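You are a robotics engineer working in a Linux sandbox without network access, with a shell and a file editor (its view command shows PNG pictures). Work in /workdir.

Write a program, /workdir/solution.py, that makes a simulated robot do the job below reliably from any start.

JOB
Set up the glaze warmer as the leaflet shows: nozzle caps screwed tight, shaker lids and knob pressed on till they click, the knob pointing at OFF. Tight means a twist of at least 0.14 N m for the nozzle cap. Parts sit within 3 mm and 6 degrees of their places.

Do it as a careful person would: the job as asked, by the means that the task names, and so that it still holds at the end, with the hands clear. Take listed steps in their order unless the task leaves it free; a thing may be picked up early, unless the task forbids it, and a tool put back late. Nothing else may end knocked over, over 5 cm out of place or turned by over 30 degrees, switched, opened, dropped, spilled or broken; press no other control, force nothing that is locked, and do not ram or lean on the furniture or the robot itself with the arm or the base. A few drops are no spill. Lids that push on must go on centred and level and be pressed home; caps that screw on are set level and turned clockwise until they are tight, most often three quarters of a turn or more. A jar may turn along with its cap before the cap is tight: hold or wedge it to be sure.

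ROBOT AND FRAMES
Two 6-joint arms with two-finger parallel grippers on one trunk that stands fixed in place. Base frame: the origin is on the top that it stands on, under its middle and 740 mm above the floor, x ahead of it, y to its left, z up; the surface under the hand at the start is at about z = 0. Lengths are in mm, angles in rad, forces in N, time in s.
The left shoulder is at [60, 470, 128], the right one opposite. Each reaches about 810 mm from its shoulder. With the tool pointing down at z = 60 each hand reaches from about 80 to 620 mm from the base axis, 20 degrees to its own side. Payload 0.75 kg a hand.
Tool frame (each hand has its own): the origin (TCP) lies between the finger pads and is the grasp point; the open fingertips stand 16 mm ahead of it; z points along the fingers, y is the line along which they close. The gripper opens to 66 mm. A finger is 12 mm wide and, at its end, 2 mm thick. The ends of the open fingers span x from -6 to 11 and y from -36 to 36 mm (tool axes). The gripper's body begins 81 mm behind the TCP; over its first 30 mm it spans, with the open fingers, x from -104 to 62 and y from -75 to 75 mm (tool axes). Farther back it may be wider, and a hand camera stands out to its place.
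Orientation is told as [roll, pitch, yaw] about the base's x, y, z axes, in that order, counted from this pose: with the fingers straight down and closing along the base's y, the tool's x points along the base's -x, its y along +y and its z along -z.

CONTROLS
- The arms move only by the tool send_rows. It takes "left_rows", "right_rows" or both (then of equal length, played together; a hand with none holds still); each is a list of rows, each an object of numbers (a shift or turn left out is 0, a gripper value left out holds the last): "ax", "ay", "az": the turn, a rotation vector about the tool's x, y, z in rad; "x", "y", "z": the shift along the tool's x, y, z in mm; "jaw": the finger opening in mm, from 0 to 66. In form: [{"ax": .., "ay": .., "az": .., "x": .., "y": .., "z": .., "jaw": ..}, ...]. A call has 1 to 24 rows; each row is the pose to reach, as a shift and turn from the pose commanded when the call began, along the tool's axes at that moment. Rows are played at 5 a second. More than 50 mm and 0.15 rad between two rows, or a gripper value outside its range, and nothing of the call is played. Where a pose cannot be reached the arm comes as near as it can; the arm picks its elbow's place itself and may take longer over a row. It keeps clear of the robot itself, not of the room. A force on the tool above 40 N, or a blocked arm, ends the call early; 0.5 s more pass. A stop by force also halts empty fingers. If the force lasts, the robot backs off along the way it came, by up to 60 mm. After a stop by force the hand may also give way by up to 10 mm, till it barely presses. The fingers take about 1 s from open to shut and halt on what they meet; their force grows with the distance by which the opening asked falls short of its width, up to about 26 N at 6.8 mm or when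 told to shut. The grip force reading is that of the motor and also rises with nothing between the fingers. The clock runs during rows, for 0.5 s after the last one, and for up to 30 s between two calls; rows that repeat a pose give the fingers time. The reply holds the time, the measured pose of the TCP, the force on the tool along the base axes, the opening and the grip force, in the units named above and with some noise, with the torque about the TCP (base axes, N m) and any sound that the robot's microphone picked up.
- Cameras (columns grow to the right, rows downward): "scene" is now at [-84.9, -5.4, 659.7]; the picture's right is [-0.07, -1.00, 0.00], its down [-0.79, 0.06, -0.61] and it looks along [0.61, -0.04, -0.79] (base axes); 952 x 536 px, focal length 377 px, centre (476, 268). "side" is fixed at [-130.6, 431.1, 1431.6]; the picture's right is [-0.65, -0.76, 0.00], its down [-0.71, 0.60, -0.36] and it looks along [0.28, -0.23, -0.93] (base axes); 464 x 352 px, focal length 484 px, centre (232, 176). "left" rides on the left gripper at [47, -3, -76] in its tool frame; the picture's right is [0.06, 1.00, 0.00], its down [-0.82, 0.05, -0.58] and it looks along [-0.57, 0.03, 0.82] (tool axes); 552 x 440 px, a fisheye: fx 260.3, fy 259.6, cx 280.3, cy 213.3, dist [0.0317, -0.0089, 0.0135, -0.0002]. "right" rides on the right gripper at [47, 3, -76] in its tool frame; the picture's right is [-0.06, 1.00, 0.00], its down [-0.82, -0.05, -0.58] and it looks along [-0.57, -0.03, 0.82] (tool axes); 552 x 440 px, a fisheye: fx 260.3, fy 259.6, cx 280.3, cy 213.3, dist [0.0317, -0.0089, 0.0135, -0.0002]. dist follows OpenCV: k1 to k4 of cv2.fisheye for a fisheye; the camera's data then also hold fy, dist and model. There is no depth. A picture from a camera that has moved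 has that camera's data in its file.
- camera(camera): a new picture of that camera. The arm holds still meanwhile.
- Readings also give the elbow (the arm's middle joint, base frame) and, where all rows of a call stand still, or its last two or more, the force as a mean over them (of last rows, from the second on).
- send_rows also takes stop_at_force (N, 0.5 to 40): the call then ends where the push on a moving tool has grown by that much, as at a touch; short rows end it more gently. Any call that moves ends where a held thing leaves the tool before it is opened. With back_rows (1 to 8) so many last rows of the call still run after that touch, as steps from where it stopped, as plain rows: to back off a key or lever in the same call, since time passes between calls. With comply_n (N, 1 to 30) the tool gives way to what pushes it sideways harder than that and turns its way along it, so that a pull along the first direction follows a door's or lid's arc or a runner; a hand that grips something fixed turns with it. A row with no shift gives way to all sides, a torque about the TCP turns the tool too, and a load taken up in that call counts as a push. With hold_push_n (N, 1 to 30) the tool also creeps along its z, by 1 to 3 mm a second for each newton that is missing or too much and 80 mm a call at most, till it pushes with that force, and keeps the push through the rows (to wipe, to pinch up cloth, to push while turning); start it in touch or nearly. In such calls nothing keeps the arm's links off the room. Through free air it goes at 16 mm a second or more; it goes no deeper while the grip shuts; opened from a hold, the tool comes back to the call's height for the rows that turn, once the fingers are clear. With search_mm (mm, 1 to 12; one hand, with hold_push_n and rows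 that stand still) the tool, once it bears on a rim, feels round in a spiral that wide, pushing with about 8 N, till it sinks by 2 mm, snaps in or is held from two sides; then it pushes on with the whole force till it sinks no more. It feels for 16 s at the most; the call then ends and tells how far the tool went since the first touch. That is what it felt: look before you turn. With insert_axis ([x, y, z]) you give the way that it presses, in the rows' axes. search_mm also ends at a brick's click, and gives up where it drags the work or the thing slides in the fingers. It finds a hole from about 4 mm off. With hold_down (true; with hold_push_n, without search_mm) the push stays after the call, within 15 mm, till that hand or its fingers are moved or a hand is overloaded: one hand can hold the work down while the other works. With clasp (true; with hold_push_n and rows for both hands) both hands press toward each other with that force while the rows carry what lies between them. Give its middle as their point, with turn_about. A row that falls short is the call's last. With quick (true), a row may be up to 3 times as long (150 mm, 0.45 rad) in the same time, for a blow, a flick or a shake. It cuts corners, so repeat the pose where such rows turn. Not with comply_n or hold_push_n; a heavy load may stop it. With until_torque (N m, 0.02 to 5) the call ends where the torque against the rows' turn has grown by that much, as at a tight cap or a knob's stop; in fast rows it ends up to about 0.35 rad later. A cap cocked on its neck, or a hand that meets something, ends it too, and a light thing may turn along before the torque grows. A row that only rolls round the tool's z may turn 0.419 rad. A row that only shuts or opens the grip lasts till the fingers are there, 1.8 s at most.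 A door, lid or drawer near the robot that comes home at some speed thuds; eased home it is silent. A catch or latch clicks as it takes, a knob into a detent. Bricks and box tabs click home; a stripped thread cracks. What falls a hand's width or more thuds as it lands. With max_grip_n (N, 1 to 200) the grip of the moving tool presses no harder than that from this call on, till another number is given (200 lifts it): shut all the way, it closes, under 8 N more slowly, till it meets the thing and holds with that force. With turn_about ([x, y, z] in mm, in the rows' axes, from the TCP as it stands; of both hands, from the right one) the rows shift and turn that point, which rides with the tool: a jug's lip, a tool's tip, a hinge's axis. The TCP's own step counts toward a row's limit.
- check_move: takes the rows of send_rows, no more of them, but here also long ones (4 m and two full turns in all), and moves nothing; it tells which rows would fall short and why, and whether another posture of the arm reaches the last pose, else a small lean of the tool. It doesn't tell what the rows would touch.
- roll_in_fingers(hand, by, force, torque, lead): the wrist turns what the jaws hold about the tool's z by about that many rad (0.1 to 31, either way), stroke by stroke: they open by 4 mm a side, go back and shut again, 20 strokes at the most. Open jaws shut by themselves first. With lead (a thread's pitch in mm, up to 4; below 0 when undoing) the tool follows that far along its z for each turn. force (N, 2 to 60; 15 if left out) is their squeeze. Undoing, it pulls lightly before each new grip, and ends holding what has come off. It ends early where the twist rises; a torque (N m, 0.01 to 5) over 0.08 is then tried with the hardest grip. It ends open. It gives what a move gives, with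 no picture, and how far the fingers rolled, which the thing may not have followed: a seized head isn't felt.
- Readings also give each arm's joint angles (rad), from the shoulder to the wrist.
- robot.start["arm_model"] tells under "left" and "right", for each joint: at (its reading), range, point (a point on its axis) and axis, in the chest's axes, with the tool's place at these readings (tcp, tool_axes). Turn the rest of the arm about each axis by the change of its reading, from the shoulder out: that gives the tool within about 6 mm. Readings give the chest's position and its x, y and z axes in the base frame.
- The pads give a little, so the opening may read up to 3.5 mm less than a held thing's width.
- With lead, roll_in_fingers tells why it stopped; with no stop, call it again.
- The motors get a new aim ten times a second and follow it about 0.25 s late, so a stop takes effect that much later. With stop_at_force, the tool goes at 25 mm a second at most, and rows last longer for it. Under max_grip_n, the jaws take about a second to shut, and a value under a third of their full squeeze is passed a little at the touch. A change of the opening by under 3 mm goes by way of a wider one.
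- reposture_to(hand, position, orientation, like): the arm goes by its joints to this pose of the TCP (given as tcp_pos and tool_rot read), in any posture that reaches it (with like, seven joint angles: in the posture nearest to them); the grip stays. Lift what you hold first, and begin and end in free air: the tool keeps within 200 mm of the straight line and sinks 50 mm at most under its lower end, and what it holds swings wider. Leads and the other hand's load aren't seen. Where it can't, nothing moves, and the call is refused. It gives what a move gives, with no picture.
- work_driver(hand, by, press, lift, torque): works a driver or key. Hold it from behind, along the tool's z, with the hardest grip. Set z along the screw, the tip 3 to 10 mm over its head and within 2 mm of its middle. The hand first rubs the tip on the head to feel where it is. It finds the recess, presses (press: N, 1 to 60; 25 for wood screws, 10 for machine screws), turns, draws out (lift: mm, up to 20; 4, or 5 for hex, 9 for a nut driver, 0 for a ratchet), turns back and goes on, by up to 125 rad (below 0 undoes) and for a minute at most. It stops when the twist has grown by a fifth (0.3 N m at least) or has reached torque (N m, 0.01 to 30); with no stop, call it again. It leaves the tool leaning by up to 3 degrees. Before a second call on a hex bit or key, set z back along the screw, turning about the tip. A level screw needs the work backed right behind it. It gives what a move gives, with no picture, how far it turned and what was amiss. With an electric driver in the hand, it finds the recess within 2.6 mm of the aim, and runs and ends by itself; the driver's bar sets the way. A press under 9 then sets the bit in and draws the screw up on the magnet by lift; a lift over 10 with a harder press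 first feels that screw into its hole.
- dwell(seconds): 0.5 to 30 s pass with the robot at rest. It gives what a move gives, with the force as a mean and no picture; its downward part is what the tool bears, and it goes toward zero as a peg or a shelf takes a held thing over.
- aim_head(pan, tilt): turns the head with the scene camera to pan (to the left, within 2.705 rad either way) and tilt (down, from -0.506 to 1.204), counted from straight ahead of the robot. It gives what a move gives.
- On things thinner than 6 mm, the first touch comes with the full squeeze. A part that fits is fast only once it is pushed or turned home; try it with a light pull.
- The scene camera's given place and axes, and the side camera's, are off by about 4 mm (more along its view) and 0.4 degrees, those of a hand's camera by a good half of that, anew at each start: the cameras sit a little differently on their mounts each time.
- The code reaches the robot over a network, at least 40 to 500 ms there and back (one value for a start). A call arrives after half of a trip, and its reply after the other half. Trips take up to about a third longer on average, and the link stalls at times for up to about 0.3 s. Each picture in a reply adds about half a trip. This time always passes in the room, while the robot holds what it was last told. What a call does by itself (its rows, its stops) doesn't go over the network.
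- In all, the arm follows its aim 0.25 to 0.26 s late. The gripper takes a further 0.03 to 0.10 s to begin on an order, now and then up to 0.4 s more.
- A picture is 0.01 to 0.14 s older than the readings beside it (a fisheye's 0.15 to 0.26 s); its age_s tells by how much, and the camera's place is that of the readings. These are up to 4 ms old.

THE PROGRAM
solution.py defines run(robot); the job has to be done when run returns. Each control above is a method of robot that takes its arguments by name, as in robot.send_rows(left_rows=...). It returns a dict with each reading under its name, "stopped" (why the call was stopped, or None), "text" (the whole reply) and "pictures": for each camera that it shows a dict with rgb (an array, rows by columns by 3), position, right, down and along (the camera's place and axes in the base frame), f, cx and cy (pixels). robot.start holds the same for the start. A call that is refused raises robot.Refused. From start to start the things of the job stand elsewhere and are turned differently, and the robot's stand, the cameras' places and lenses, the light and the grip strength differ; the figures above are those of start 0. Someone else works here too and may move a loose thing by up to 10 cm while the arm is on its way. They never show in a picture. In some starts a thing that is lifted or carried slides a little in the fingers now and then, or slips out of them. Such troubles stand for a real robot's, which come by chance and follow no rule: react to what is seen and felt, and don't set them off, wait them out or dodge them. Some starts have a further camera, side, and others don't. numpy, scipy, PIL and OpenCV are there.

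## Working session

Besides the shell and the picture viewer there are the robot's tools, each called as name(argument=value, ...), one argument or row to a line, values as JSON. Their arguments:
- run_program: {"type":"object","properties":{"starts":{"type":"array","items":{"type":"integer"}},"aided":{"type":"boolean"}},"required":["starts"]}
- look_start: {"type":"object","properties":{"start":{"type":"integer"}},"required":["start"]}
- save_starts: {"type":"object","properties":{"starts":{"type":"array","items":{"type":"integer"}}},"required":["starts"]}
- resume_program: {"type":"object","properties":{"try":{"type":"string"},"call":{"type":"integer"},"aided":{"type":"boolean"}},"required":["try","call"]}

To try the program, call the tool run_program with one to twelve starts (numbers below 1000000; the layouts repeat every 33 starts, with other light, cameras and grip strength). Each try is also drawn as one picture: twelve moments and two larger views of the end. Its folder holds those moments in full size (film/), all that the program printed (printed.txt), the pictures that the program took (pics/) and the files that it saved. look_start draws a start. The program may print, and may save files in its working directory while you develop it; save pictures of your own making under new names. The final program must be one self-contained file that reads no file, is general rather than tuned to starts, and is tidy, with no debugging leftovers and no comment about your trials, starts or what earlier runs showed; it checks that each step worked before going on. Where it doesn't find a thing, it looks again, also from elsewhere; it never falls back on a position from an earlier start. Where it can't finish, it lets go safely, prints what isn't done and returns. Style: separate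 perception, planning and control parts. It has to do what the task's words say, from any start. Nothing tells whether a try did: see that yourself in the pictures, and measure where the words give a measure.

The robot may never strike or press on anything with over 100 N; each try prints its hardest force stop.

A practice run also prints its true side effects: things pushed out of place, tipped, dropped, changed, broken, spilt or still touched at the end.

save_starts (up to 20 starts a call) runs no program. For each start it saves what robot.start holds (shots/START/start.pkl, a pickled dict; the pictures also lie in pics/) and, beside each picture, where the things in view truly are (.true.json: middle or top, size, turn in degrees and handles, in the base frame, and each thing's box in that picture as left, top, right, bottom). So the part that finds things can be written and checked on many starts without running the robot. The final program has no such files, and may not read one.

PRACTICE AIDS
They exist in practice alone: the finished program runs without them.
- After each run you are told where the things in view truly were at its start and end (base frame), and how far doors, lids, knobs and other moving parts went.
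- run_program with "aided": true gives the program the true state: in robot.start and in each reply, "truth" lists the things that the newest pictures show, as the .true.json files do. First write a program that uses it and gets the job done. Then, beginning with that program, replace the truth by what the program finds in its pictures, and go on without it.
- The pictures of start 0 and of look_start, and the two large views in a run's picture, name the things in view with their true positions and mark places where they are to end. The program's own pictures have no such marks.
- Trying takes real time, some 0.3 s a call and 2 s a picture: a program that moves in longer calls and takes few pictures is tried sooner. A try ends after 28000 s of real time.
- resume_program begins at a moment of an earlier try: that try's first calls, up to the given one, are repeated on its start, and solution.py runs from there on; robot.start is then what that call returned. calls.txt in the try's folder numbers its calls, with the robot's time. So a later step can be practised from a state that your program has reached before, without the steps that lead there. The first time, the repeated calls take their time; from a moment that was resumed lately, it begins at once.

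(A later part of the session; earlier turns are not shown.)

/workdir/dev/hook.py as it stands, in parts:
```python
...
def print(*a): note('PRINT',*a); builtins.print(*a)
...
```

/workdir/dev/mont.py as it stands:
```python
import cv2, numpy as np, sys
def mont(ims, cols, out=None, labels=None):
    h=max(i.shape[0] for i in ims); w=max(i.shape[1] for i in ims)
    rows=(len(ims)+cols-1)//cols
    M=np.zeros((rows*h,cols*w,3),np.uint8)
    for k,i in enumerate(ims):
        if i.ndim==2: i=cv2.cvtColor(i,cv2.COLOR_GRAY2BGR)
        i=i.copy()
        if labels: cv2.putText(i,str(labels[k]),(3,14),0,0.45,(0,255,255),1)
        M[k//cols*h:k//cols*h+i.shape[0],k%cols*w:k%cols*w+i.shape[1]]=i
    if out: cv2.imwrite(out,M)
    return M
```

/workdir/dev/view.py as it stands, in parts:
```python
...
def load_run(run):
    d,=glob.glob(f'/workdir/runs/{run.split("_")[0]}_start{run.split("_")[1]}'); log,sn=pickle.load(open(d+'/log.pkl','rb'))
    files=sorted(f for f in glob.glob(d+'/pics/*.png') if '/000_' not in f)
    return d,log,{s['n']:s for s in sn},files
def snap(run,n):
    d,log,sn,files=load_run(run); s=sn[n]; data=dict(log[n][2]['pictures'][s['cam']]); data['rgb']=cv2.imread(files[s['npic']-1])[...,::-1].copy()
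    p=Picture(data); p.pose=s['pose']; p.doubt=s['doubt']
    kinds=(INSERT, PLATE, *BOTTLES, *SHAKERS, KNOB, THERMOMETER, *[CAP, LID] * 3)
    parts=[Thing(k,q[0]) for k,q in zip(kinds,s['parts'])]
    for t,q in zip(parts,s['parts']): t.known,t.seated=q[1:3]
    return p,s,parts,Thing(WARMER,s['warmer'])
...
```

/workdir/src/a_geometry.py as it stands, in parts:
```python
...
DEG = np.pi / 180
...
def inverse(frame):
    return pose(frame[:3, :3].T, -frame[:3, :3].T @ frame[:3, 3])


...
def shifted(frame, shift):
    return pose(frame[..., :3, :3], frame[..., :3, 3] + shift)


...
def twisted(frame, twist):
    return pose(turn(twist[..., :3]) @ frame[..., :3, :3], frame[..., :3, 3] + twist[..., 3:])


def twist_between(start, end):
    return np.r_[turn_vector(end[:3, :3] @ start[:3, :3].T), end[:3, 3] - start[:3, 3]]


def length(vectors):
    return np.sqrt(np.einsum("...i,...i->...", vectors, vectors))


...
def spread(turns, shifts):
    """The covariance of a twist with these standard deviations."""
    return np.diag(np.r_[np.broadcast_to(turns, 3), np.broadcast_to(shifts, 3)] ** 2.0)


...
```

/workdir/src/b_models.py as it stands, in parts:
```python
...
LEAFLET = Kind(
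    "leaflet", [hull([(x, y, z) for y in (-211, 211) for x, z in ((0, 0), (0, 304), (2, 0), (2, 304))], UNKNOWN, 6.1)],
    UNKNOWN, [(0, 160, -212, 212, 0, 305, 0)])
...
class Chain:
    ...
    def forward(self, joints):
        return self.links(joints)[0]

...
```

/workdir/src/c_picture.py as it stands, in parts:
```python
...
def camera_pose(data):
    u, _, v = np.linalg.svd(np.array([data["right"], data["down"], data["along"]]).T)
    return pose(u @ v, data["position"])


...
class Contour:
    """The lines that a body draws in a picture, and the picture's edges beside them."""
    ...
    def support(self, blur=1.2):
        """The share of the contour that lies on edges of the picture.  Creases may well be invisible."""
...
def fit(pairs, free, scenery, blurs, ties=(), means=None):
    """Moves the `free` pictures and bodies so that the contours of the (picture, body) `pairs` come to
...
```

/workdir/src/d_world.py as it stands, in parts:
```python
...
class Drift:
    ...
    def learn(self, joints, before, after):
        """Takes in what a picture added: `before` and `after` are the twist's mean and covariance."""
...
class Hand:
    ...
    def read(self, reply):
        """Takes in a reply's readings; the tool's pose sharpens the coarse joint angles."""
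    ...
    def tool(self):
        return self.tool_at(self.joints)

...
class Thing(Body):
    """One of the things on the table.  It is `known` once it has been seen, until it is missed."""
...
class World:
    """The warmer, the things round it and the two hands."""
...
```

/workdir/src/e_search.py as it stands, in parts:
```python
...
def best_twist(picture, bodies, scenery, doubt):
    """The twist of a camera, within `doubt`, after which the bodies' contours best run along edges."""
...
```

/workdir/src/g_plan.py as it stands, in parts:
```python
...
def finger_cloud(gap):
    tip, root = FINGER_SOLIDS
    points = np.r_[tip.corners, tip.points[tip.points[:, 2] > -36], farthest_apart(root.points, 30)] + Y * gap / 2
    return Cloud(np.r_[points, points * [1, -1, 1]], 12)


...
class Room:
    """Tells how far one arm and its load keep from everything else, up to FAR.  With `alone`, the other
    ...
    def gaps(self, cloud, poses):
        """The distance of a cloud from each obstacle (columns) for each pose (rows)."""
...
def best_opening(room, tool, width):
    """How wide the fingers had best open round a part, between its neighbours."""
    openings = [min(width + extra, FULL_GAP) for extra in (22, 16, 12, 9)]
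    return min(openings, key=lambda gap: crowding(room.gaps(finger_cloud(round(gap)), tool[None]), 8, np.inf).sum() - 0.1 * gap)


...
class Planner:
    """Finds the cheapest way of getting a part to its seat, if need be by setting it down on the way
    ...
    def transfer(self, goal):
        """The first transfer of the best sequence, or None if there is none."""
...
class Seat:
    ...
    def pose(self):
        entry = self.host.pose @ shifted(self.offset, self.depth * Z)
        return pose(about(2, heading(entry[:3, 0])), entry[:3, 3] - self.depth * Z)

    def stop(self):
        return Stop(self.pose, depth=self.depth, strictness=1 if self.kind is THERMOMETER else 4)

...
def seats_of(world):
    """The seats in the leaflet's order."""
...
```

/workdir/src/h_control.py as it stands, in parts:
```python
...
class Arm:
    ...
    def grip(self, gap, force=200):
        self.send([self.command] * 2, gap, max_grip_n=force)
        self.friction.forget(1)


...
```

View /workdir/v/a.png

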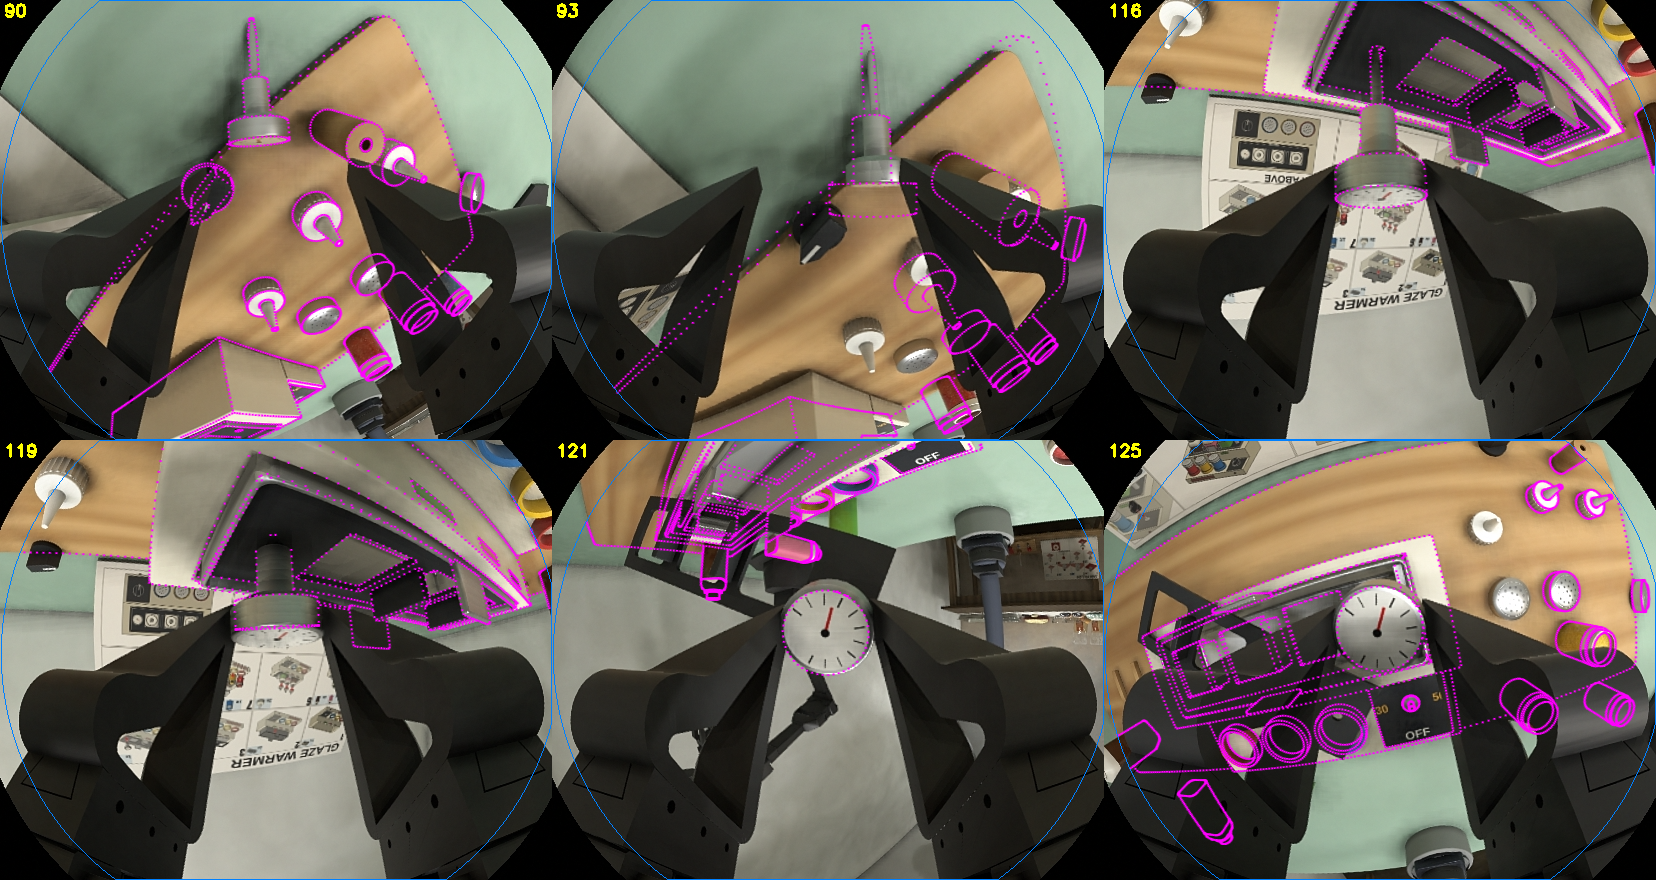

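```bash
cd /workdir && cat dev/lib.py; cat > /tmp/a.py <<'E'
import sys; sys.path.insert(0,'/workdir/dev')
from view import *
d,log,sn,files=load_run('008_6')
for n in range(89,97):
    name,k,r=log[n]
    print(n,name,r.get('clock'),r.get('right_tcp_pos'),r.get('right_joint angles'),{c:(p['position'],p.get('age_s')) for c,p in r['pictures'].items()})
print(log[92][2]['text'][:900]); print([{a:round(b,2) for a,b in r.items()} for r in log[92][1]['right_rows']])
print(log[93][2].keys(), log[93][2]['text'])
E
python3 /tmp/a.py
```

```text
import pickle,time,glob,sys
sys.path.insert(0,'/workdir/dev')
from mont import mont
for _f in sorted(glob.glob('/workdir/src/*.py')): exec(compile(open(_f).read(),_f,'exec'))
np.set_printoptions(precision=2,suppress=True,linewidth=200)
def tool_pose(r,h):
    a=r[h+'_tool_rot']; return pose(turn(Z*a[2])@turn(Y*a[1])@turn(X*a[0])@DOWN,r[h+'_tcp_pos'])
def draw(pic,bodies,s=2,col=(255,0,255)):
    im=cv2.resize(pic.rgb[...,::-1],None,fx=s,fy=s,interpolation=cv2.INTER_CUBIC)
    for b in bodies:
        c=Contour(pic,b,bodies,2000)
        if len(c):
            for u in c.trace()[0]: cv2.circle(im,tuple(np.rint((u+.5)*s*16-8).astype(int)),8,col,-1,cv2.LINE_AA,4)
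    cs,_=cv2.findContours(cv2.resize(pic.valid.astype('u1'),im.shape[1::-1],interpolation=0),cv2.RETR_LIST,cv2.CHAIN_APPROX_NONE); cv2.drawContours(im,cs,-1,(255,128,0),1)
    return im
NAMES={'water insert':INSERT,'well plate':PLATE,'dial thermometer':THERMOMETER,'nozzle cap':CAP,'shaker lid':LID,'heat knob':KNOB,**{k.name.replace(' ',' glaze '):k for k in BOTTLES},**{k.name.replace(' ',' sugar '):k for k in SHAKERS}}
def versus(part,truth):
    c=[t for t in truth if NAMES.get(t['name']) is part.kind]
    if not c: return None
    t=min(c,key=lambda t:length(part.centre-t['centre']))
    yaw=wrapped(heading(part.pose[:3,0])/DEG-t['yaw']+90*(part.kind is KNOB),360/part.kind.folds) if part.kind.folds<9 and t['tilt']<20 else 0
    return np.r_[part.centre-t['centre'],tilt_of(part.pose)/DEG-t['tilt'],yaw],t
89 send_rows 181.2 [535.7, -187.4, 100.9] [0.607, 1.038, 0.0, 0.311, -0.211, 1.936, -1.957] {}
90 camera None None None {'right': (array([ 572.1, -198.1,  180.8]), 0.193)}
91 reposture_to 182.7 [534.3, -187.7, 100.0] [0.607, 1.058, 0.0, 0.278, -0.211, 1.96, -1.96] {}
92 send_rows 184.6 [536.4, -195.9, 47.6] [0.602, 0.85, 0.0, 0.852, -0.225, 1.515, -1.88] {}
93 camera None None None {'right': (array([ 566.7, -208. ,  130. ]), 0.2)}
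94 send_rows 190.7 [520.4, -201.1, 51.7] [0.614, 0.761, 0.0, 1.005, -0.232, 1.445, -1.817] {}
95 send_rows 192.2 [519.6, -201.6, 52.9] [0.613, 0.759, 0.0, 1.004, -0.227, 1.452, -1.822] {}
96 send_rows 193.8 [520.2, -206.5, 51.0] [0.607, 0.759, 0.0, 1.012, -0.236, 1.452, -1.813] {}
clock: 184.6
left_tcp_pos: [306.6, 471.3, 368.7]
left_tool_rot: [0.003, -0.288, -0.004]
left_force: [5.2, -1.9, 4.0]
left_torque: [-0.04, -0.05, 0.02]
left_finger_gap: 27.1
left_gripper_force: 0.0
left_joint angles: [-0.005, -0.452, 0.0, 1.552, 0.0, 1.754, -0.01]
left_elbow: [-17.7, 469.8, 425.0]
right_tcp_pos: [536.4, -195.9, 47.6]
right_tool_rot: [0.143, 0.188, 2.517]
right_force: [23.8, 18.5, -0.1]
right_torque: [-0.12, 0.28, -0.02]
right_finger_gap: 55.3
right_gripper_force: 0.1
right_joint angles: [0.602, 0.85, 0.0, 0.852, -0.225, 1.515, -1.88]
right_elbow: [280.0, -321.5, 281.3]
right joints allow a turn about the tool's z of: [4.887, -1.047]
chest position: [-0.1, 0.1, 127.9]
chest axes: [[1.0, 0.0, 0.0], [0.0, 1.0, 0.0], [0.0, 0.0, 1.0]]
head pan, tilt: [0.0, 1.019]
[{'x': 1.83, 'y': 0.77, 'z': -1.19, 'ax': 0.02, 'ay': 0.01, 'az': 0.01}, {'x': 2.29, 'y': 0.81, 'z': 11.81, 'ax': 0.03, 'ay': 0.02, 'az': 0.01}, {'x': 1.42, 'y': -0.09, 'z': 28.0, 'ax': 0.05, 'ay': 0.04, 'az': 0.01}, {'x': 0.8, 'y': -0.89, 'z': 40.8, 'ax': 0.06, 'ay': 0.05, 'az': 0.01}, {'x': 0.21, 'y': -1.33, 'z': 47.55, 'ax': 0.07, 'ay': 0.05, 'az': 0.01}, {'x': 0.21, 'y': -1.33, 'z': 47.55, 'ax': 0.07, 'ay': 0.05, 'az': 0.01}]
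dict_keys(['stopped', 'text', 'taken', 'truth', 'pictures']) taken
```

```bash
cd /workdir && cat src/c_picture.py
```

```text
# ======================================================================================
# Perception: pictures, and fitting poses to their edges
# ======================================================================================

def sample(image, pixels):
    """The image's values at pixel positions of shape (n, m, 2), interpolated."""
    return cv2.remap(image, pixels.astype(np.float32), None, cv2.INTER_LINEAR, borderMode=cv2.BORDER_REPLICATE)


def nearest(image, pixels):
    """The image's values at the pixels nearest to these positions."""
    return image[np.clip(pixels[..., 1] + 0.5, 0, image.shape[0] - 1).astype(np.int32),
                 np.clip(pixels[..., 0] + 0.5, 0, image.shape[1] - 1).astype(np.int32)]


def disc(radius):
    return cv2.getStructuringElement(cv2.MORPH_ELLIPSE, (2 * int(radius) + 1,) * 2)


def tones_of(rgb):
    """Log brightness and two log colour ratios, freed of the camera's exposure and colour cast by
    means of the table top and the board."""
    logs = np.log(cv2.GaussianBlur(rgb.astype(np.float32), (0, 0), 0.55) + 12)
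    tones = np.dstack([logs.mean(2), logs[..., 0] - logs[..., 1], logs[..., 1] - logs[..., 2]])
    offsets = np.vstack([tones[::4, ::4].reshape(-1, 3) - known for known in GROUND_TONES])
    offsets = offsets[abs(offsets[:, 0]) < 0.7]
    cast_ = np.zeros(3)
    for width in (0.04, 0.04, 0.03, 0.03, 0.025, 0.025, 0.025):
        weights = np.exp(-0.5 * (length(offsets[:, 1:] - cast_[1:]) / width) ** 2)
        cast_ = weights @ offsets / (weights.sum() + 20)
    return tones - cast_.astype(np.float32)


class Palette:
    """How likely each colour is for each material, tabulated over a grid of tones."""
    LOW, CELL, COUNT = np.array([2.6, -0.9, -0.7]), np.array([0.1, 0.02, 0.025]), (36, 105, 92)

    def __init__(self):
        tones = (self.LOW + self.CELL * lattice(*map(range, self.COUNT))).astype(np.float32)
        density = np.full((len(tones), UNKNOWN + 1), 0.1, np.float32)
        for material, share, *numbers in COLOURS:
            mean, deviation = np.float32(numbers[:3]), np.float32(numbers[3:])
            distance = (((tones - mean) / deviation) ** 2).sum(1)
            density[:, material] += share / (15 * deviation.prod()) * (1 + distance / 8) ** -5.5
        density[:, UNKNOWN] = density.max(1)
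        self.log = np.log(density)
        self.plausible = np.minimum(1, 3 * np.sqrt(density / density[:, UNKNOWN:]))

    def index(self, tones):
        cells = np.clip(np.rint((tones - self.LOW) / self.CELL), 0, np.array(self.COUNT) - 1).astype(np.int32)
        return np.ravel_multi_index(tuple(cells.transpose(2, 0, 1)), self.COUNT).astype(np.int32)


PALETTE = Palette()
CAMERA_DOUBT = spread(0.5 * DEG, 5)


def camera_pose(data):
    u, _, v = np.linalg.svd(np.array([data["right"], data["down"], data["along"]]).T)
    return pose(u @ v, data["position"])


class Picture:
    """One camera picture with its lens and the camera's pose (x right, y down, z along the view)."""

    def __init__(self, data):
        self.rgb = np.asarray(data["rgb"])
        self.size = np.array(self.rgb.shape[1::-1])
        self.focal = np.float32([data["f"], data.get("fy", data["f"])])
        self.lens = np.float32(data["dist"]) if data.get("model") == "fisheye" else None
        self.middle = np.float32([data["cx"], data["cy"]]) - (0.5 if self.lens is None else 0)
        self.pose = camera_pose(data)
        self.doubt = CAMERA_DOUBT
        self.valid = np.ones(self.rgb.shape[:2], bool)
        if self.lens is not None:
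            rows, columns = np.indices(self.valid.shape)
            self.valid = np.hypot(columns - self.middle[0], rows - self.middle[1]) < FISHEYE_CIRCLE
        self.colours = PALETTE.index(tones_of(self.rgb))
        red, green, blue = self.rgb.astype(np.float32).transpose(2, 0, 1)
        self.contrast = np.dstack([(red + green + blue) / 3 + 30, 2 * (red - green), 1.5 * ((red + green) / 2 - blue)])

    @property
    def eye(self):
        return self.pose[:3, 3]

    def _bend(self, angle):
        square = angle * angle
        k1, k2, k3, k4 = self.lens
        return angle * (1 + square * (k1 + square * (k2 + square * (k3 + square * k4))))

    def project(self, points):
        return self.image_of((points - self.eye) @ self.pose[:3, :3])

    def image_of(self, local):
        if self.lens is None:
            scale = 1 / np.maximum(local[..., 2], 1e-3)
        else:
            radius = np.maximum(np.hypot(local[..., 0], local[..., 1]), 1e-9)
            scale = self._bend(np.arctan2(radius, local[..., 2])) / radius
        return local[..., :2] * scale[..., None] * self.focal + self.middle

    def rays(self, pixels):
        flat = (pixels - self.middle) / self.focal
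        radius = np.maximum(length(flat), 1e-9)
        if self.lens is None:
            angle = np.arctan(radius)
        else:
            angle = target = np.minimum(radius, 1.6)
            for _ in range(7):
                angle = angle * target / self._bend(angle)
        local = np.concatenate([flat * (np.sin(angle) / radius)[..., None], np.cos(angle)[..., None]], axis=-1)
        return local @ self.pose[:3, :3].T

    def shows(self, pixels):
        """Whether these pixels lie in the usable part of the picture."""
        index = np.clip(np.rint(pixels), 0, self.size - 1).astype(int)
        return np.all((pixels > 2) & (pixels < self.size - 3), axis=-1) & self.valid[index[..., 1], index[..., 0]]

    def scale_at(self, point):
        """Pixels per mm at a point."""
        offset = point - self.eye
        return self.focal[0] / max(length(offset) if self.lens is not None else offset @ self.pose[:3, 2], 1)


class Contour:
    """The lines that a body draws in a picture, and the picture's edges beside them."""
    STEP = 0.5

    def __init__(self, picture, body, others=(), limit=260):
        self.picture, self.body = picture, body
        points, spans = body.outline(picture.eye)
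        pixels = picture.project(points)
        extent = length(picture.project(points + 0.1 * spans) - pixels) * 10
        keep = np.flatnonzero(picture.shows(pixels) & (extent > 0.05))
        total = extent[keep].sum()
        if len(keep) > limit:
            keep = keep[np.unique(np.searchsorted(np.cumsum(extent[keep]), (np.arange(limit) + 0.5) * total / limit))]
            extent = np.maximum(extent, total / limit)
        sight = points[keep] - picture.eye
        depth, _ = cast([body] + [other for other in others if other is not body], picture.eye, unit(sight))
        keep = keep[depth > length(sight) - 1.5]
        self.points = carry(inverse(body.pose), points[keep])
        self.tangents = unit(spans[keep]) @ body.pose[:3, :3]
        self.extent = extent[keep]
        self.pixels, self.normals = self.trace()
        beside = self.pixels[:, None] + np.array([[-1.0], [1.0]]) * self.normals[:, None]
        self.materials = cast([body], picture.eye, picture.rays(beside.reshape(-1, 2)))[1].reshape(-1, 2)

    def __len__(self):
        return len(self.points)

    def trace(self):
        """Pixel positions and unit normals of the contour's pieces at the present poses."""
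        pixels = self.picture.project(carry(self.body.pose, self.points))
        along = unit(self.picture.project(carry(self.body.pose, self.points + 0.1 * self.tangents)) - pixels)
        return pixels, along[:, ::-1] * [1, -1]

    def scan(self, reach):
        """Finds the edges within `reach` pixels across each piece: their offsets and strengths (0 to 1)."""
        self.pixels, self.normals = self.trace()
        steps = np.arange(-reach - 1.5, reach + 1.6, self.STEP)
        across = self.pixels[:, None] + steps[:, None] * self.normals[:, None]
        along = (self.normals[:, ::-1] * [1, -1])[:, None]
        values = sum(sample(self.picture.contrast, across + shift * along) for shift in (-1.2, 0, 1.2)) / 3
        slope = length(values[:, 4:] + values[:, 3:-1] - values[:, 1:-3] - values[:, :-4]) / 3
        before, here, after = slope[:, :-2], slope[:, 1:-1], slope[:, 2:]
        peak = (here > before) & (here >= after) & self.picture.shows(across[:, 3:-3])
        self.offsets = steps[3:-3] + peak * self.STEP * (after - before) / np.maximum(4 * here - 2 * (before + after), 1e-6)
        self.strengths = peak * here ** 2 / (here ** 2 + (EDGE_SLOPE * values[:, 3:-3, 0]) ** 2)
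        colours = nearest(self.picture.colours, across)
        # Close to a camera things lie in the gripper's shade, so their colours tell less.
        leeway = np.clip(130 / length(carry(self.body.pose, self.points) - self.picture.eye) - 0.5, 0.1, 0.7)[:, None]
        for side, beside in enumerate((colours[:, :-6], colours[:, 6:])):
            own, other = self.materials[:, side, None], self.materials[:, 1 - side, None]
            self.strengths *= np.where(own >= 0, leeway + (1 - leeway) * PALETTE.plausible[beside, own],
                                       1 - 0.3 * PALETTE.plausible[beside, other])

    def match(self, blur):
        """For each piece, the way to its likeliest edge (pixels), the weight of that match, and how
        the piece moves across the picture per mm."""
        points, moved, rates = displacement(self)
        gaps = self.offsets - moved[:, None]
        odds = self.strengths ** 2 * np.exp(-0.5 * (gaps / blur) ** 2)
        total = odds.sum(1) + 1e-9
        return points, (odds * gaps).sum(1) / total, total / (total + 0.1), rates

    def support(self, blur=1.2):
        """The share of the contour that lies on edges of the picture.  Creases may well be invisible."""
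        if not len(self):
            return 0.0
        self.scan(2.5)
        found = (np.minimum(1.5 * self.strengths, 1) * np.exp(-0.5 * (self.offsets / blur) ** 2)).max(1)
        return float(np.average(found, weights=self.extent * np.where(np.equal(*self.materials.T), 0.15 + 0.5 * found, 1)))


class Holes:
    """The dark holes in a lid's top as they show in a picture; they are matched like a contour."""
    GRID = lattice(np.arange(-20, 20, 0.25), np.arange(-20, 20, 0.25), [LID_TOP]).reshape(160, 160, 3)

    def __init__(self, picture, body):
        self.picture, self.body, self.points = picture, body, np.zeros((0, 3))
        pixels = picture.project(carry(body.pose, self.GRID))
        grey = sample(picture.contrast, pixels)[..., 0]
        shade = cv2.GaussianBlur(grey, (0, 0), 2.5) / cv2.GaussianBlur(grey, (0, 0), 6)
        ringed = cv2.erode(cv2.GaussianBlur(grey, (0, 0), 2), disc(9) - np.pad(disc(7), 2)) > 1.03 * grey
        spots = self.GRID[(shade == cv2.erode(shade, disc(8))) & (shade < 0.96) & ringed & picture.shows(pixels)]
        if len(spots) < 12:
            return
        offsets = (spots - spots[:, None]) @ [1, 1j, 0]
        radii = np.minimum(np.rint(abs(offsets) / HOLE_PITCH), 2) * HOLE_PITCH
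        phases = np.angle((radii * np.exp(12j * np.angle(offsets))).sum(1, keepdims=True)) / 12
        ideal = radii * np.exp(1j * (np.angle(offsets) - wrapped(np.angle(offsets) - phases, np.pi / 6)))
        closeness = np.maximum(1.8 - abs(ideal - offsets), 0)
        middle = closeness.sum(1).argmax()
        found = closeness[middle] > 0
        if found.sum() >= 14:
            self.points = np.repeat([(hole.real, hole.imag, LID_TOP) for hole in ideal[middle, found]], 2, axis=0)
            self.pixels = np.repeat(picture.project(carry(body.pose, spots[found])), 2, axis=0)
            self.normals, self.extent = np.tile(np.eye(2), (found.sum(), 1)), np.full(len(self.points), np.inf)

    def __len__(self):
        return len(self.points)

    def match(self, blur):
        points, moved, rates = displacement(self)
        return points, -moved, 3 / (1 + (moved / (2 * blur)) ** 2), rates


def displacement(contour):
    """Where a contour's points are now, how far they have moved across it in the picture since it was
    scanned, and how far they move per mm."""
    points = carry(contour.body.pose, contour.points)
    pixels = contour.picture.project(points[:, None] + np.r_[[[0, 0, 0]], 0.05 * np.eye(3)])
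    moved = np.einsum("nij,nj->ni", pixels - contour.pixels[:, None], contour.normals)
    return points, moved[:, 0], (moved[:, 1:] - moved[:, :1]) / 0.05


def fit(pairs, free, scenery, blurs, ties=(), means=None):
    """Moves the `free` pictures and bodies so that the contours of the (picture, body) `pairs` come to
    lie on edges.  Their poses (or `means`) and doubts are the prior and are replaced by the result.
    `blurs` are the match widths in pixels, coarse to fine.  A tie is (body, function) where the function gives
    the gradient and the value, in standard deviations, of a quantity that should be zero."""
    slots = {id(item): slice(6 * k, 6 * k + 6) for k, item in enumerate(free)}
    priors = [(item, (means or {}).get(item, item.pose), np.linalg.inv(item.doubt)) for item in free]
    for blur in blurs:
        contours = [Contour(picture, body, scenery, 700 if len(body.solids) > 5 else 220) for picture, body in pairs]
        contours = [contour for contour in contours if len(contour) > 3]
        for contour in contours:
            contour.scan(np.ceil(2.5 * blur + 1))
        contours += filter(len, (Holes(picture, body) for picture, body in pairs
                                 if body.solids is LID.solids and picture.scale_at(body.pose[:3, 3]) > 1.3))
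        for _ in range(4):
            matrix, pull = np.zeros((6 * len(free),) * 2), np.zeros(6 * len(free))
            for item, mean, information in priors:
                slot = slots[id(item)]
                matrix[slot, slot] += information
                pull[slot] -= information @ twist_between(mean, item.pose)
            for item, function in ties:
                gradient, value = function(item)
                slot = slots[id(item)]
                matrix[slot, slot] += np.outer(gradient, gradient)
                pull[slot] -= gradient * value
            for contour in contours:
                points, gaps, weights, rates = contour.match(blur)
                rows = np.zeros((len(points), len(pull)))
                for item, sign in ((contour.body, 1), (contour.picture, -1)):
                    if id(item) in slots:
                        rows[:, slots[id(item)]] = sign * np.c_[cross(points - item.pose[:3, 3], rates), rates]
                weights = weights * np.minimum(contour.extent / 8, 1) / (0.3 + 0.25 * blur) ** 2
                matrix += rows.T @ (rows * weights[:, None])
                pull += rows.T @ (gaps * weights)
            step = np.linalg.solve(matrix, pull)
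            for item in free:
                item.pose = twisted(item.pose, step[slots[id(item)]])
    covariance = np.linalg.inv(matrix)
    for item in free:
        item.doubt = covariance[slots[id(item)], slots[id(item)]]
```

```bash
cd /workdir && grep -n "def best_twist" -A42 src/e_search.py; cat > /tmp/a.py <<'E'
import sys; sys.path.insert(0,'/workdir/dev')
from view import *
d,log,sn,files=load_run('008_6')
UN=np.r_[DEG,DEG,DEG,1,1,1]
p0,s0,parts,w=snap('008_6',90)
for n in (90,93,100):
    p,s,_,_=snap('008_6',n)
    told=camera_pose(log[n][2]['pictures']['right'])
    print(n,'fit-told',twist_between(told,p.pose)/UN)
p,s,_,_=snap('008_6',93); told=camera_pose(log[93][2]['pictures']['right'])
base=twisted(told,twist_between(camera_pose(log[90][2]['pictures']['right']),p0.pose))
sc=[w]+[t for t in parts if t.known]
marks=sorted(sc[1:],key=lambda t:length(t.centre-p.eye))[:7]
best=[]
for dz in (0,10,20,30):
    p.pose=shifted(base,dz*Z); p.doubt=spread(2*DEG,10)
    fit([(p,t) for t in [w]+marks],[p],sc,(12,8,5,3,2,1))
    print(dz,twist_between(told,p.pose)/UN,[round(Contour(p,t,sc).support(),2) for t in [w]+marks])
E
python3 /tmp/a.py
```

```text
28:def best_twist(picture, bodies, scenery, doubt):
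29-    """The twist of a camera, within `doubt`, after which the bodies' contours best run along edges."""
30-    contours = [Contour(picture, body, scenery, 150 if body.kind is WARMER else 20 + 100 // len(bodies)) for body in bodies]
31-    contours = [contour for contour in contours if len(contour)]
32-    if not contours:
33-        return np.zeros(6)
34-    points = np.vstack([carry(contour.body.pose, contour.points) for contour in contours]) - picture.eye
35-    weights = np.concatenate([contour.extent for contour in contours])
36-    wanted = doubled(np.vstack([contour.normals for contour in contours])) * weights[:, None] / (weights.sum() + 100)
37-    directions, root = edge_directions(picture, 2.5)[0], np.linalg.cholesky(doubt)
38-    draws = 1.3 * RANDOM.normal(size=(1000, 6)) * RANDOM.choice([0.4, 1], (1000, 1))
39-    for width in (0.35, 0.2, 0.1, 0):
40-        twists = draws @ root.T
41-        moved = np.float32(points - twists[:, None, 3:]) @ np.float32(turn(twists[:, :3]) @ picture.pose[:3, :3])
42-        scores = (sample(directions, picture.image_of(moved)) * wanted).sum((1, 2)) - 0.001 * (draws ** 2).sum(1)
43-        draws = np.repeat(draws[np.argsort(-scores)[:15]], 15, axis=0) + width * RANDOM.normal(size=(225, 6))
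44-    return root @ draws[0]
45-
46-
47-class Aspects:
48-    """How a kind of thing looks from all round: sample points of its skin and of its contours."""
49-    HEIGHTS, ANGLES = np.linspace(-0.995, 0.995, 200), 2.399963 * np.arange(200)
50-    DIRECTIONS = np.c_[np.sqrt(1 - HEIGHTS ** 2) * np.cos(ANGLES), np.sqrt(1 - HEIGHTS ** 2) * np.sin(ANGLES), HEIGHTS]
51-
52-    def __init__(self, kind):
53-        self.kind, self.body = kind, Body(kind.solids, np.eye(4))
54-        shape = len(self.DIRECTIONS), int(30 + kind.radius * 0.6)
55-        self.skin, self.edges, self.tangents = np.zeros((3, *shape, 3), np.float32)
56-        self.materials, self.areas = np.zeros(shape, int), np.zeros(shape[0])
57-
58-    def toward(self, eyes):
59-        """The numbers of the aspects that are seen from these places in the thing's frame."""
60-        numbers = ((eyes - self.kind.centre) @ self.DIRECTIONS.T).argmax(1)
61-        for number in np.unique(numbers[self.areas[numbers] == 0]):
62-            self._draw(number)
63-        return numbers
64-
65-    def _draw(self, number):
66-        kind, direction, count = self.kind, self.DIRECTIONS[number], self.skin.shape[1]
67-        eye = kind.centre + direction * (200 + kind.radius * 1.5)
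68-        screen = kind.radius * (2 * (np.outer(np.arange(12 * count), [0.754878, 0.569840]) % 1) - 1)
69-        rays = unit(kind.centre + screen @ turn(swing(Z, direction))[:, :2].T - eye)
70-        points, spans = self.body.outline(eye)
90 fit-told [ -1.91   6.14  -0.82  -0.24  -8.79 -14.95]
93 fit-told [ -2.47   7.23   0.43  15.27   3.76 -19.4 ]
100 fit-told [-1.62  2.99 -2.78  8.17 -6.95 -3.99]
0 [ 2.74  1.27  3.26  6.01 -7.28  9.91] [0.24, 0.22, 0.23, 0.15, 0.09, 0.07, 0.14, 0.15]
10 [  3.05   3.72  -3.42  -5.85 -20.05   1.75] [0.26, 0.08, 0.33, 0.12, 0.17, 0.08, 0.08, 0.2]
20 [  2.47   2.87  -6.3  -11.03 -23.02   3.97] [0.25, 0.06, 0.31, 0.13, 0.19, 0.08, 0.12, 0.21]
30 [  2.73   2.61  -6.51 -11.59 -23.6    5.11] [0.27, 0.07, 0.34, 0.14, 0.19, 0.1, 0.14, 0.21]
```

```bash
cd /workdir && cat >> /tmp/a.py <<'E'
print()
for k in range(6):
    p.pose=base
    t=time.time(); tw=best_twist(p,[w]+marks,sc,spread(2*DEG,9)); p.pose=twisted(base,tw); p.doubt=spread(2*DEG,10)
    fit([(p,t) for t in [w]+marks],[p],sc,(5,3,2,1))
    print(twist_between(told,p.pose)/UN,[round(Contour(p,t,sc).support(),2) for t in [w]+marks],round(time.time()-t,2))
E
python3 /tmp/a.py | tail -6; python3 dev/view.py 008_6 90,93,100 - 1 r
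```

```text
[ 1.49  0.38 -1.44 16.33  1.39 21.32] [0.59, 0.74, 0.82, 0.4, 0.35, 0.83, 0.08, 0.95] 0.3
[ 1.49  0.38 -1.45 16.32  1.38 21.33] [0.6, 0.74, 0.82, 0.4, 0.36, 0.83, 0.08, 0.95] 0.3
[ 1.49  0.39 -1.44 16.34  1.4  21.29] [0.59, 0.74, 0.82, 0.4, 0.36, 0.82, 0.08, 0.95] 0.31
[ 1.5   0.37 -1.44 16.32  1.37 21.34] [0.6, 0.74, 0.82, 0.4, 0.36, 0.83, 0.08, 0.95] 0.3
[ 1.49  0.38 -1.44 16.33  1.39 21.32] [0.6, 0.74, 0.82, 0.4, 0.36, 0.83, 0.08, 0.95] 0.35
[ 1.5   0.38 -1.45 16.33  1.37 21.33] [0.59, 0.74, 0.82, 0.4, 0.36, 0.83, 0.08, 0.95] 0.34
```

View /workdir/v/a.png

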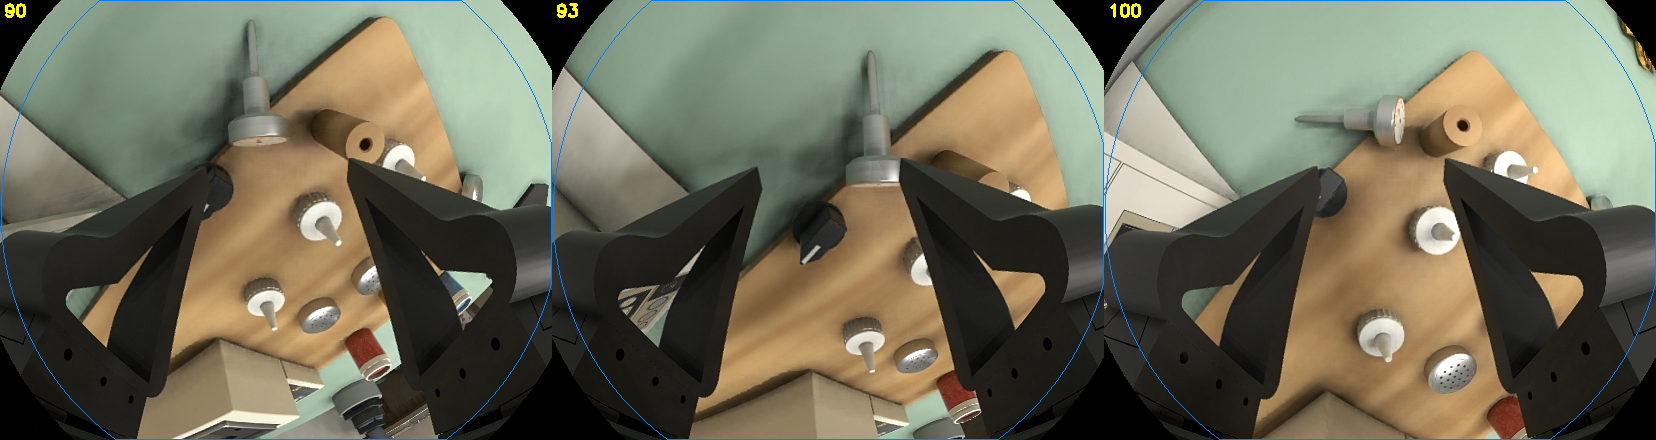

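```bash
cd /workdir && sed -n 175,233p src/b_models.py; sed -n 1,28p src/b_models.py; cat dev/mock.py; grep -n "def box_distance" -B8 -A8 src/a_geometry.py
```

```text
# Pieces of a finger's silhouette in its hand's camera, each with the finger on its right.
FINGER_LINES = np.array([[(14.7, 14.8, -13.4), (9.4, 3.9, 12.6)], [(6.2, 0, 16.6), (1.2, 0, 16.6)],
                         [(-3.3, 0.6, 10.8), (-25, 6.6, -48.2)]])
# Boxes round the rest of the gripper in the tool's frame: rail, camera, bracket and motor.
GRIPPER_BOXES = [(-32, 32, -75, 75, -125, -81), (33, 62, -17, 17, -110, -66), (-104, -30, -30, 30, -150, -88),
                 (-40, 40, -42, 42, -215, -120)]
# Upright cylinders round the arms' feet and the head's mast: x, y, radius and height.
ROBOT_POSTS = [(60, 470, 110, 22), (60, -470, 110, 22), (60, 470, 75, 160), (60, -470, 75, 160),
               (-80, 470, 95, 75), (-80, -470, 95, 75), (0, 0, 52, 45), (-10, 0, 28, 140), (-40, 0, 30, 280)]


class Chain:
    """The kinematics of one arm: waist, shoulder, elbow, forearm roll, wrist pitch and wrist roll."""
    UPPER, CRANK, FORE, HAND = 305.85, 0.19595, 300.0, 199.74
    LOW = np.array([-2.9, -1.7, 0.26, -2.6, 0.25, -2.94])
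    HIGH = np.array([2.9, 1.2, 2.9, 2.6, 2.16, 2.94])

    def __init__(self, shoulder):
        self.shoulder = np.asarray(shoulder, float)
        self.sense = -np.sign(self.shoulder[1])

    def links(self, joints):
        """The tool's pose, the joints' axes, and a point on each axis."""
        waist, shoulder, elbow, roll, pitch, wrist = np.moveaxis(joints, -1, 0)
        base = about(2, self.sense * waist)
        forearm = base @ about(1, shoulder + elbow) @ about(2, self.sense * roll)
        tool = forearm @ about(1, pitch) @ about(2, self.sense * wrist)
        middle = self.shoulder + self.UPPER * (base @ about(1, shoulder + self.CRANK))[..., 2]
        end = middle + self.FORE * forearm[..., 2]
        axes = [self.sense * base[..., 2], base[..., 1], base[..., 1],
                self.sense * forearm[..., 2], forearm[..., 1], self.sense * tool[..., 2]]
        start = np.broadcast_to(self.shoulder, end.shape)
        return pose(tool, end + self.HAND * tool[..., 2]), np.stack(axes, -2), np.stack([start, start, middle, end, end, end], -2)

    def forward(self, joints):
        return self.links(joints)[0]

    def jacobian(self, joints, point=None):
        """The twist about `point` (or the tool's origin) per radian of each joint."""
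        tool, axes, places = self.links(joints)
        return np.c_[axes, cross(axes, (tool[:3, 3] if point is None else point) - places)].T

    def solve(self, tools):
        """Joint angles for tool poses.  Out of reach, the elbow's angle falls below its range."""
        reach = tools[..., :3, 3] - self.HAND * tools[..., :3, 2] - self.shoulder
        span = length(reach)
        waist = np.arctan2(reach[..., 1], reach[..., 0])
        bend = np.arccos(np.clip((span ** 2 - self.UPPER ** 2 - self.FORE ** 2) / (2 * self.UPPER * self.FORE), -1, 1))
        lean = np.arccos(reach[..., 2] / span) - np.arctan2(self.FORE * np.sin(bend), self.UPPER + self.FORE * np.cos(bend))
        rest = np.swapaxes(about(2, waist) @ about(1, lean + bend), -1, -2) @ tools[..., :3, :3]
        beyond = np.maximum(span - self.UPPER - self.FORE, 0) / 100
        return np.stack([self.sense * waist, lean - self.CRANK, bend + self.CRANK - beyond,
                         self.sense * np.arctan2(rest[..., 1, 2], rest[..., 0, 2]),
                         np.arccos(np.clip(rest[..., 2, 2], -1, 1)),
                         self.sense * np.arctan2(rest[..., 2, 1], -rest[..., 2, 0])], axis=-1)

    def slack(self, joints):
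        """How far the joints are from their nearest limit; negative beyond it."""
        return np.minimum(joints - self.LOW, self.HIGH - joints).min(-1)

DOWN = np.diag([-1.0, 1.0, -1.0])
PINCH = np.array([3.7, 0.0, 11.0])
TOWARD_CAMERA = unit([43, 0, -87])
FULL_GAP, EMPTY_GAP = 66.0, 1.5
FISHEYE_CIRCLE = 280
GRIPPER_ROW = 405
EDGE_SLOPE = 0.05


@dataclass(eq=False)
class Grip:
    """A way to hold a part: the tool's pose in the part's frame, the width held, and a penalty."""
    pose: np.ndarray
    width: float
    cost: float


def grips(point, width, headings, tilts, cost=0.0):
    """Grips that pinch a part at `point`, from above and leaning to either side (degrees)."""
    rotations = [turn(Z * angle * DEG) @ turn(Y * tilt * DEG) @ DOWN
                 for angle in headings for tilt in sorted({*tilts, *np.negative(tilts)})]
    return [Grip(pose(rotation, point - rotation @ PINCH), width, cost) for rotation in rotations]


def side_on(choices, penalty, blind=20 * DEG):
    """The grips, with a penalty on those in which the hand's camera sees the part end-on."""
    return [Grip(grip.pose, grip.width, grip.cost + penalty * (grip.pose[2, :3] @ TOWARD_CAMERA > np.cos(blind)))
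"""kinematic dry run of the job on cached worlds: python3 dev/mock.py layout.. (V=1 for all notes)"""
import glob,sys,pickle,time,os,traceback
exec(compile(''.join(open(f).read() for f in sorted(glob.glob('/workdir/src/*.py'))).replace('#D ',''),'/workdir/solution.py','exec'))
np.set_printoptions(precision=1,suppress=True,linewidth=250,floatmode='fixed'); UN=np.r_[DEG,DEG,DEG,1,1,1]
class DEV: last=None
def wanted(s): return True
def note(*a):
    if os.environ.get('V') or a[0]=='PLAN' and (os.environ.get('P') or not isinstance(a[3],str) or float(a[4].split()[1])>6) or a[0]==' route' and float(a[2].split()[1])<-3 and os.environ.get('P'): print('%.0f'%R.t,*a)
class Mock:
    class Refused(Exception): pass
    def __init__(s,start):
        s.start=start; s.W=World(start); s.q={h.name:h.joints for h in s.W.hands}; s.c=dict(s.q); s.gap={'left':66,'right':66}; s.t=0; s.n=0; s.pics=0; s.turn=0; s.F=Friction()
    def reply(s,**k):
        r={'stopped':None,**k}; s.n+=1; s.t+=.75
        for h in s.W.hands:
            n=h.name; T=h.chain.forward(s.q[n]); r.update({n+'_tcp_pos':T[:3,3],n+'_tool_rot':Rotation.from_matrix(T[:3,:3]@DOWN).as_euler('xyz'),n+'_joint angles':np.insert(s.q[n],2,0),n+'_finger_gap':s.gap[n],n+'_torque':np.zeros(3),n+'_force':np.zeros(3)})
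        DEV.last=r; return r
    def aim_head(s,**k): return s.reply()
    def reposture_to(s,hand,like,**k): s.c[hand]=np.delete(like,2); return s.reply()
    def send_rows(s,**k):
        for h in s.W.hands:
            n=h.name; rows=k.get(n+'_rows',[]); T=h.chain.forward(s.c[n]); assert len(rows)<=24
            for r in rows:
                s.t+=.2; c=h.chain.solve(T@pose(turn(np.array([r['ax'],r['ay'],r['az']])),(r['x'],r['y'],r['z'])))
                if abs(c-s.c[n]).max()>.45: print('JUMP',c*10,s.c[n]*10)
                load=J.world.hands[n=='right'].load
                if 'until_torque' in k: s.turn+=abs(c-s.c[n])[5]
                s.c[n]=c; s.q[n]=np.clip(s.q[n],c-s.F.lead(c,1),c-s.F.lead(c,-1))
                if 'jaw' in r: s.gap[n]=r['jaw'] or s.width-1
                if s.turn>9.5: s.turn=0; return s.reply(stopped='torque')
        return s.reply(**({'heard':'snap'} if any(f.name=='press' for f in traceback.extract_stack()) else {}))
_sz=Worker.seize
def seize(s,part,width,*a,**k): R.width=width; return _sz(s,part,width,*a,**k)
Worker.seize=seize
def look(s,hand,focus=()):
    R.pics+=1; R.t+=1
    for p in s.world.parts: p.support=.9
    return 1
def overview(s):
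    W=s.world
    if not W.warmer.known:
        W.warmer.pose,W.leaflet.pose,ps=cache; W.warmer.known=W.leaflet.known=True
    return 1
def search(s,*a):
    for p,q in zip(s.world.parts,cache[2]):
        if not p.known: p.pose,p.known=q,True
def confirm(s,hand,part): return look(s,hand)
Eyes.look,Eyes.overview,Eyes.search,Eyes.confirm=look,overview,search,confirm
for k in sys.argv[1:]:
    cache=pickle.load(open(f'/workdir/dev/worlds/{k}.pkl','rb')); R=Mock(pickle.load(open(f'/workdir/shots/{k}/start.pkl','rb'))); J=Job(R); t=time.time(); print('==',k); J.run(); print('sim %.0f calls %d pics %d cpu %.0f'%(R.t,R.n,R.pics,time.time()-t))
260-
261-def footprint_distance(points, box):
262-    """Signed distance in x and y of points from a rounded box (x0, x1, y0, y1, z0, z1, corner radius)."""
263-    x = abs(points[..., 0] - (box[0] + box[1]) / 2) - ((box[1] - box[0]) / 2 - box[6])
264-    y = abs(points[..., 1] - (box[2] + box[3]) / 2) - ((box[3] - box[2]) / 2 - box[6])
265-    return np.sqrt(np.maximum(x, 0) ** 2 + np.maximum(y, 0) ** 2) + np.minimum(np.maximum(x, y), 0) - box[6]
266-
267-
268:def box_distance(points, box):
269-    """Signed distance of points from a rounded box."""
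270-    side = footprint_distance(points, box)
271-    level = abs(points[..., 2] - (box[4] + box[5]) / 2) - (box[5] - box[4]) / 2
272-    return np.sqrt(np.maximum(side, 0) ** 2 + np.maximum(level, 0) ** 2) + np.minimum(np.maximum(side, level), 0)
273-
274-
275-@dataclass(eq=False)
276-class Body:
```

```bash
cd /workdir && cat >> dev/view.py <<'E'
E
cat > dev/state.py <<'E'
"""world as it was after a look"""
from view import *
UN=np.r_[DEG,DEG,DEG,1,1,1]
def world_at(run,n):
    d,log,sn,files=load_run(run); p,s,parts,w=snap(run,n); W=World(log[0][2]); W.parts=parts; W.warmer=w; W.leaflet=Thing(LEAFLET,s['leaflet'])
    for t,q in zip(parts,s['parts']): t.doubt=q[3]
    m=[r for _,_,r in log[:n] if 'left_tcp_pos' in r][-1]
    for h in W.hands: h.read(m)
    h=W.hands[s['cam']=='right']; h.mount=s['mount']; h.hold=s['hold']; h.seized=s['seized']; h.load=None if s['load'] is None else parts[s['load']]
    h.drift.learn(h.joints,(np.zeros(6),spread(3*DEG,10)),(twist_between(h.chain.forward(h.joints),p.pose@inverse(h.mount)),spread(.1*DEG,.2)))
    return W,h,p
E
cat > /tmp/a.py <<'E'
import sys; sys.path.insert(0,'/workdir/dev')
from state import *
W,h,p=world_at('008_6',90); th=W.parts[9]
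t=Planner(W,th).transfer(seats_of(W)[2].stop()); print(t.cost,t.hand.name)
room=Room(W,h,without=[th]); tool=th.pose@t.grip.pose
print(inverse(W.warmer.pose)@tool, inverse(W.warmer.pose)@h.tool)
for g in (42,45,49,55): x=room.gaps(finger_cloud(g),tool[None])[0]; print(g,[(i,round(v,1)) for i,v in enumerate(x) if v<20])
print(best_opening(room,tool,33))
E
OMP_NUM_THREADS=1 python3 /tmp/a.py
```

```text
5.209083826702994 right
[[   0.81   -0.59   -0.05  201.69]
 [  -0.58   -0.77   -0.26 -289.81]
 [   0.12    0.24   -0.96   38.75]
 [   0.      0.      0.      1.  ]] [[   0.81   -0.58   -0.12  200.41]
 [  -0.59   -0.76   -0.28 -281.21]
 [   0.07    0.29   -0.95   91.5 ]
 [   0.      0.      0.      1.  ]]
42 [(0, np.float64(17.1)), (3, np.float64(9.2)), (7, np.float64(10.4)), (32, np.float64(13.1)), (33, np.float64(6.6))]
45 [(0, np.float64(16.8)), (3, np.float64(9.8)), (7, np.float64(9.2)), (32, np.float64(12.5)), (33, np.float64(6.6))]
49 [(0, np.float64(16.3)), (3, np.float64(10.5)), (7, np.float64(7.4)), (32, np.float64(11.8)), (33, np.float64(6.7))]
55 [(0, np.float64(15.6)), (3, np.float64(11.9)), (7, np.float64(4.8)), (32, np.float64(11.0)), (33, np.float64(7.5))]
55
```

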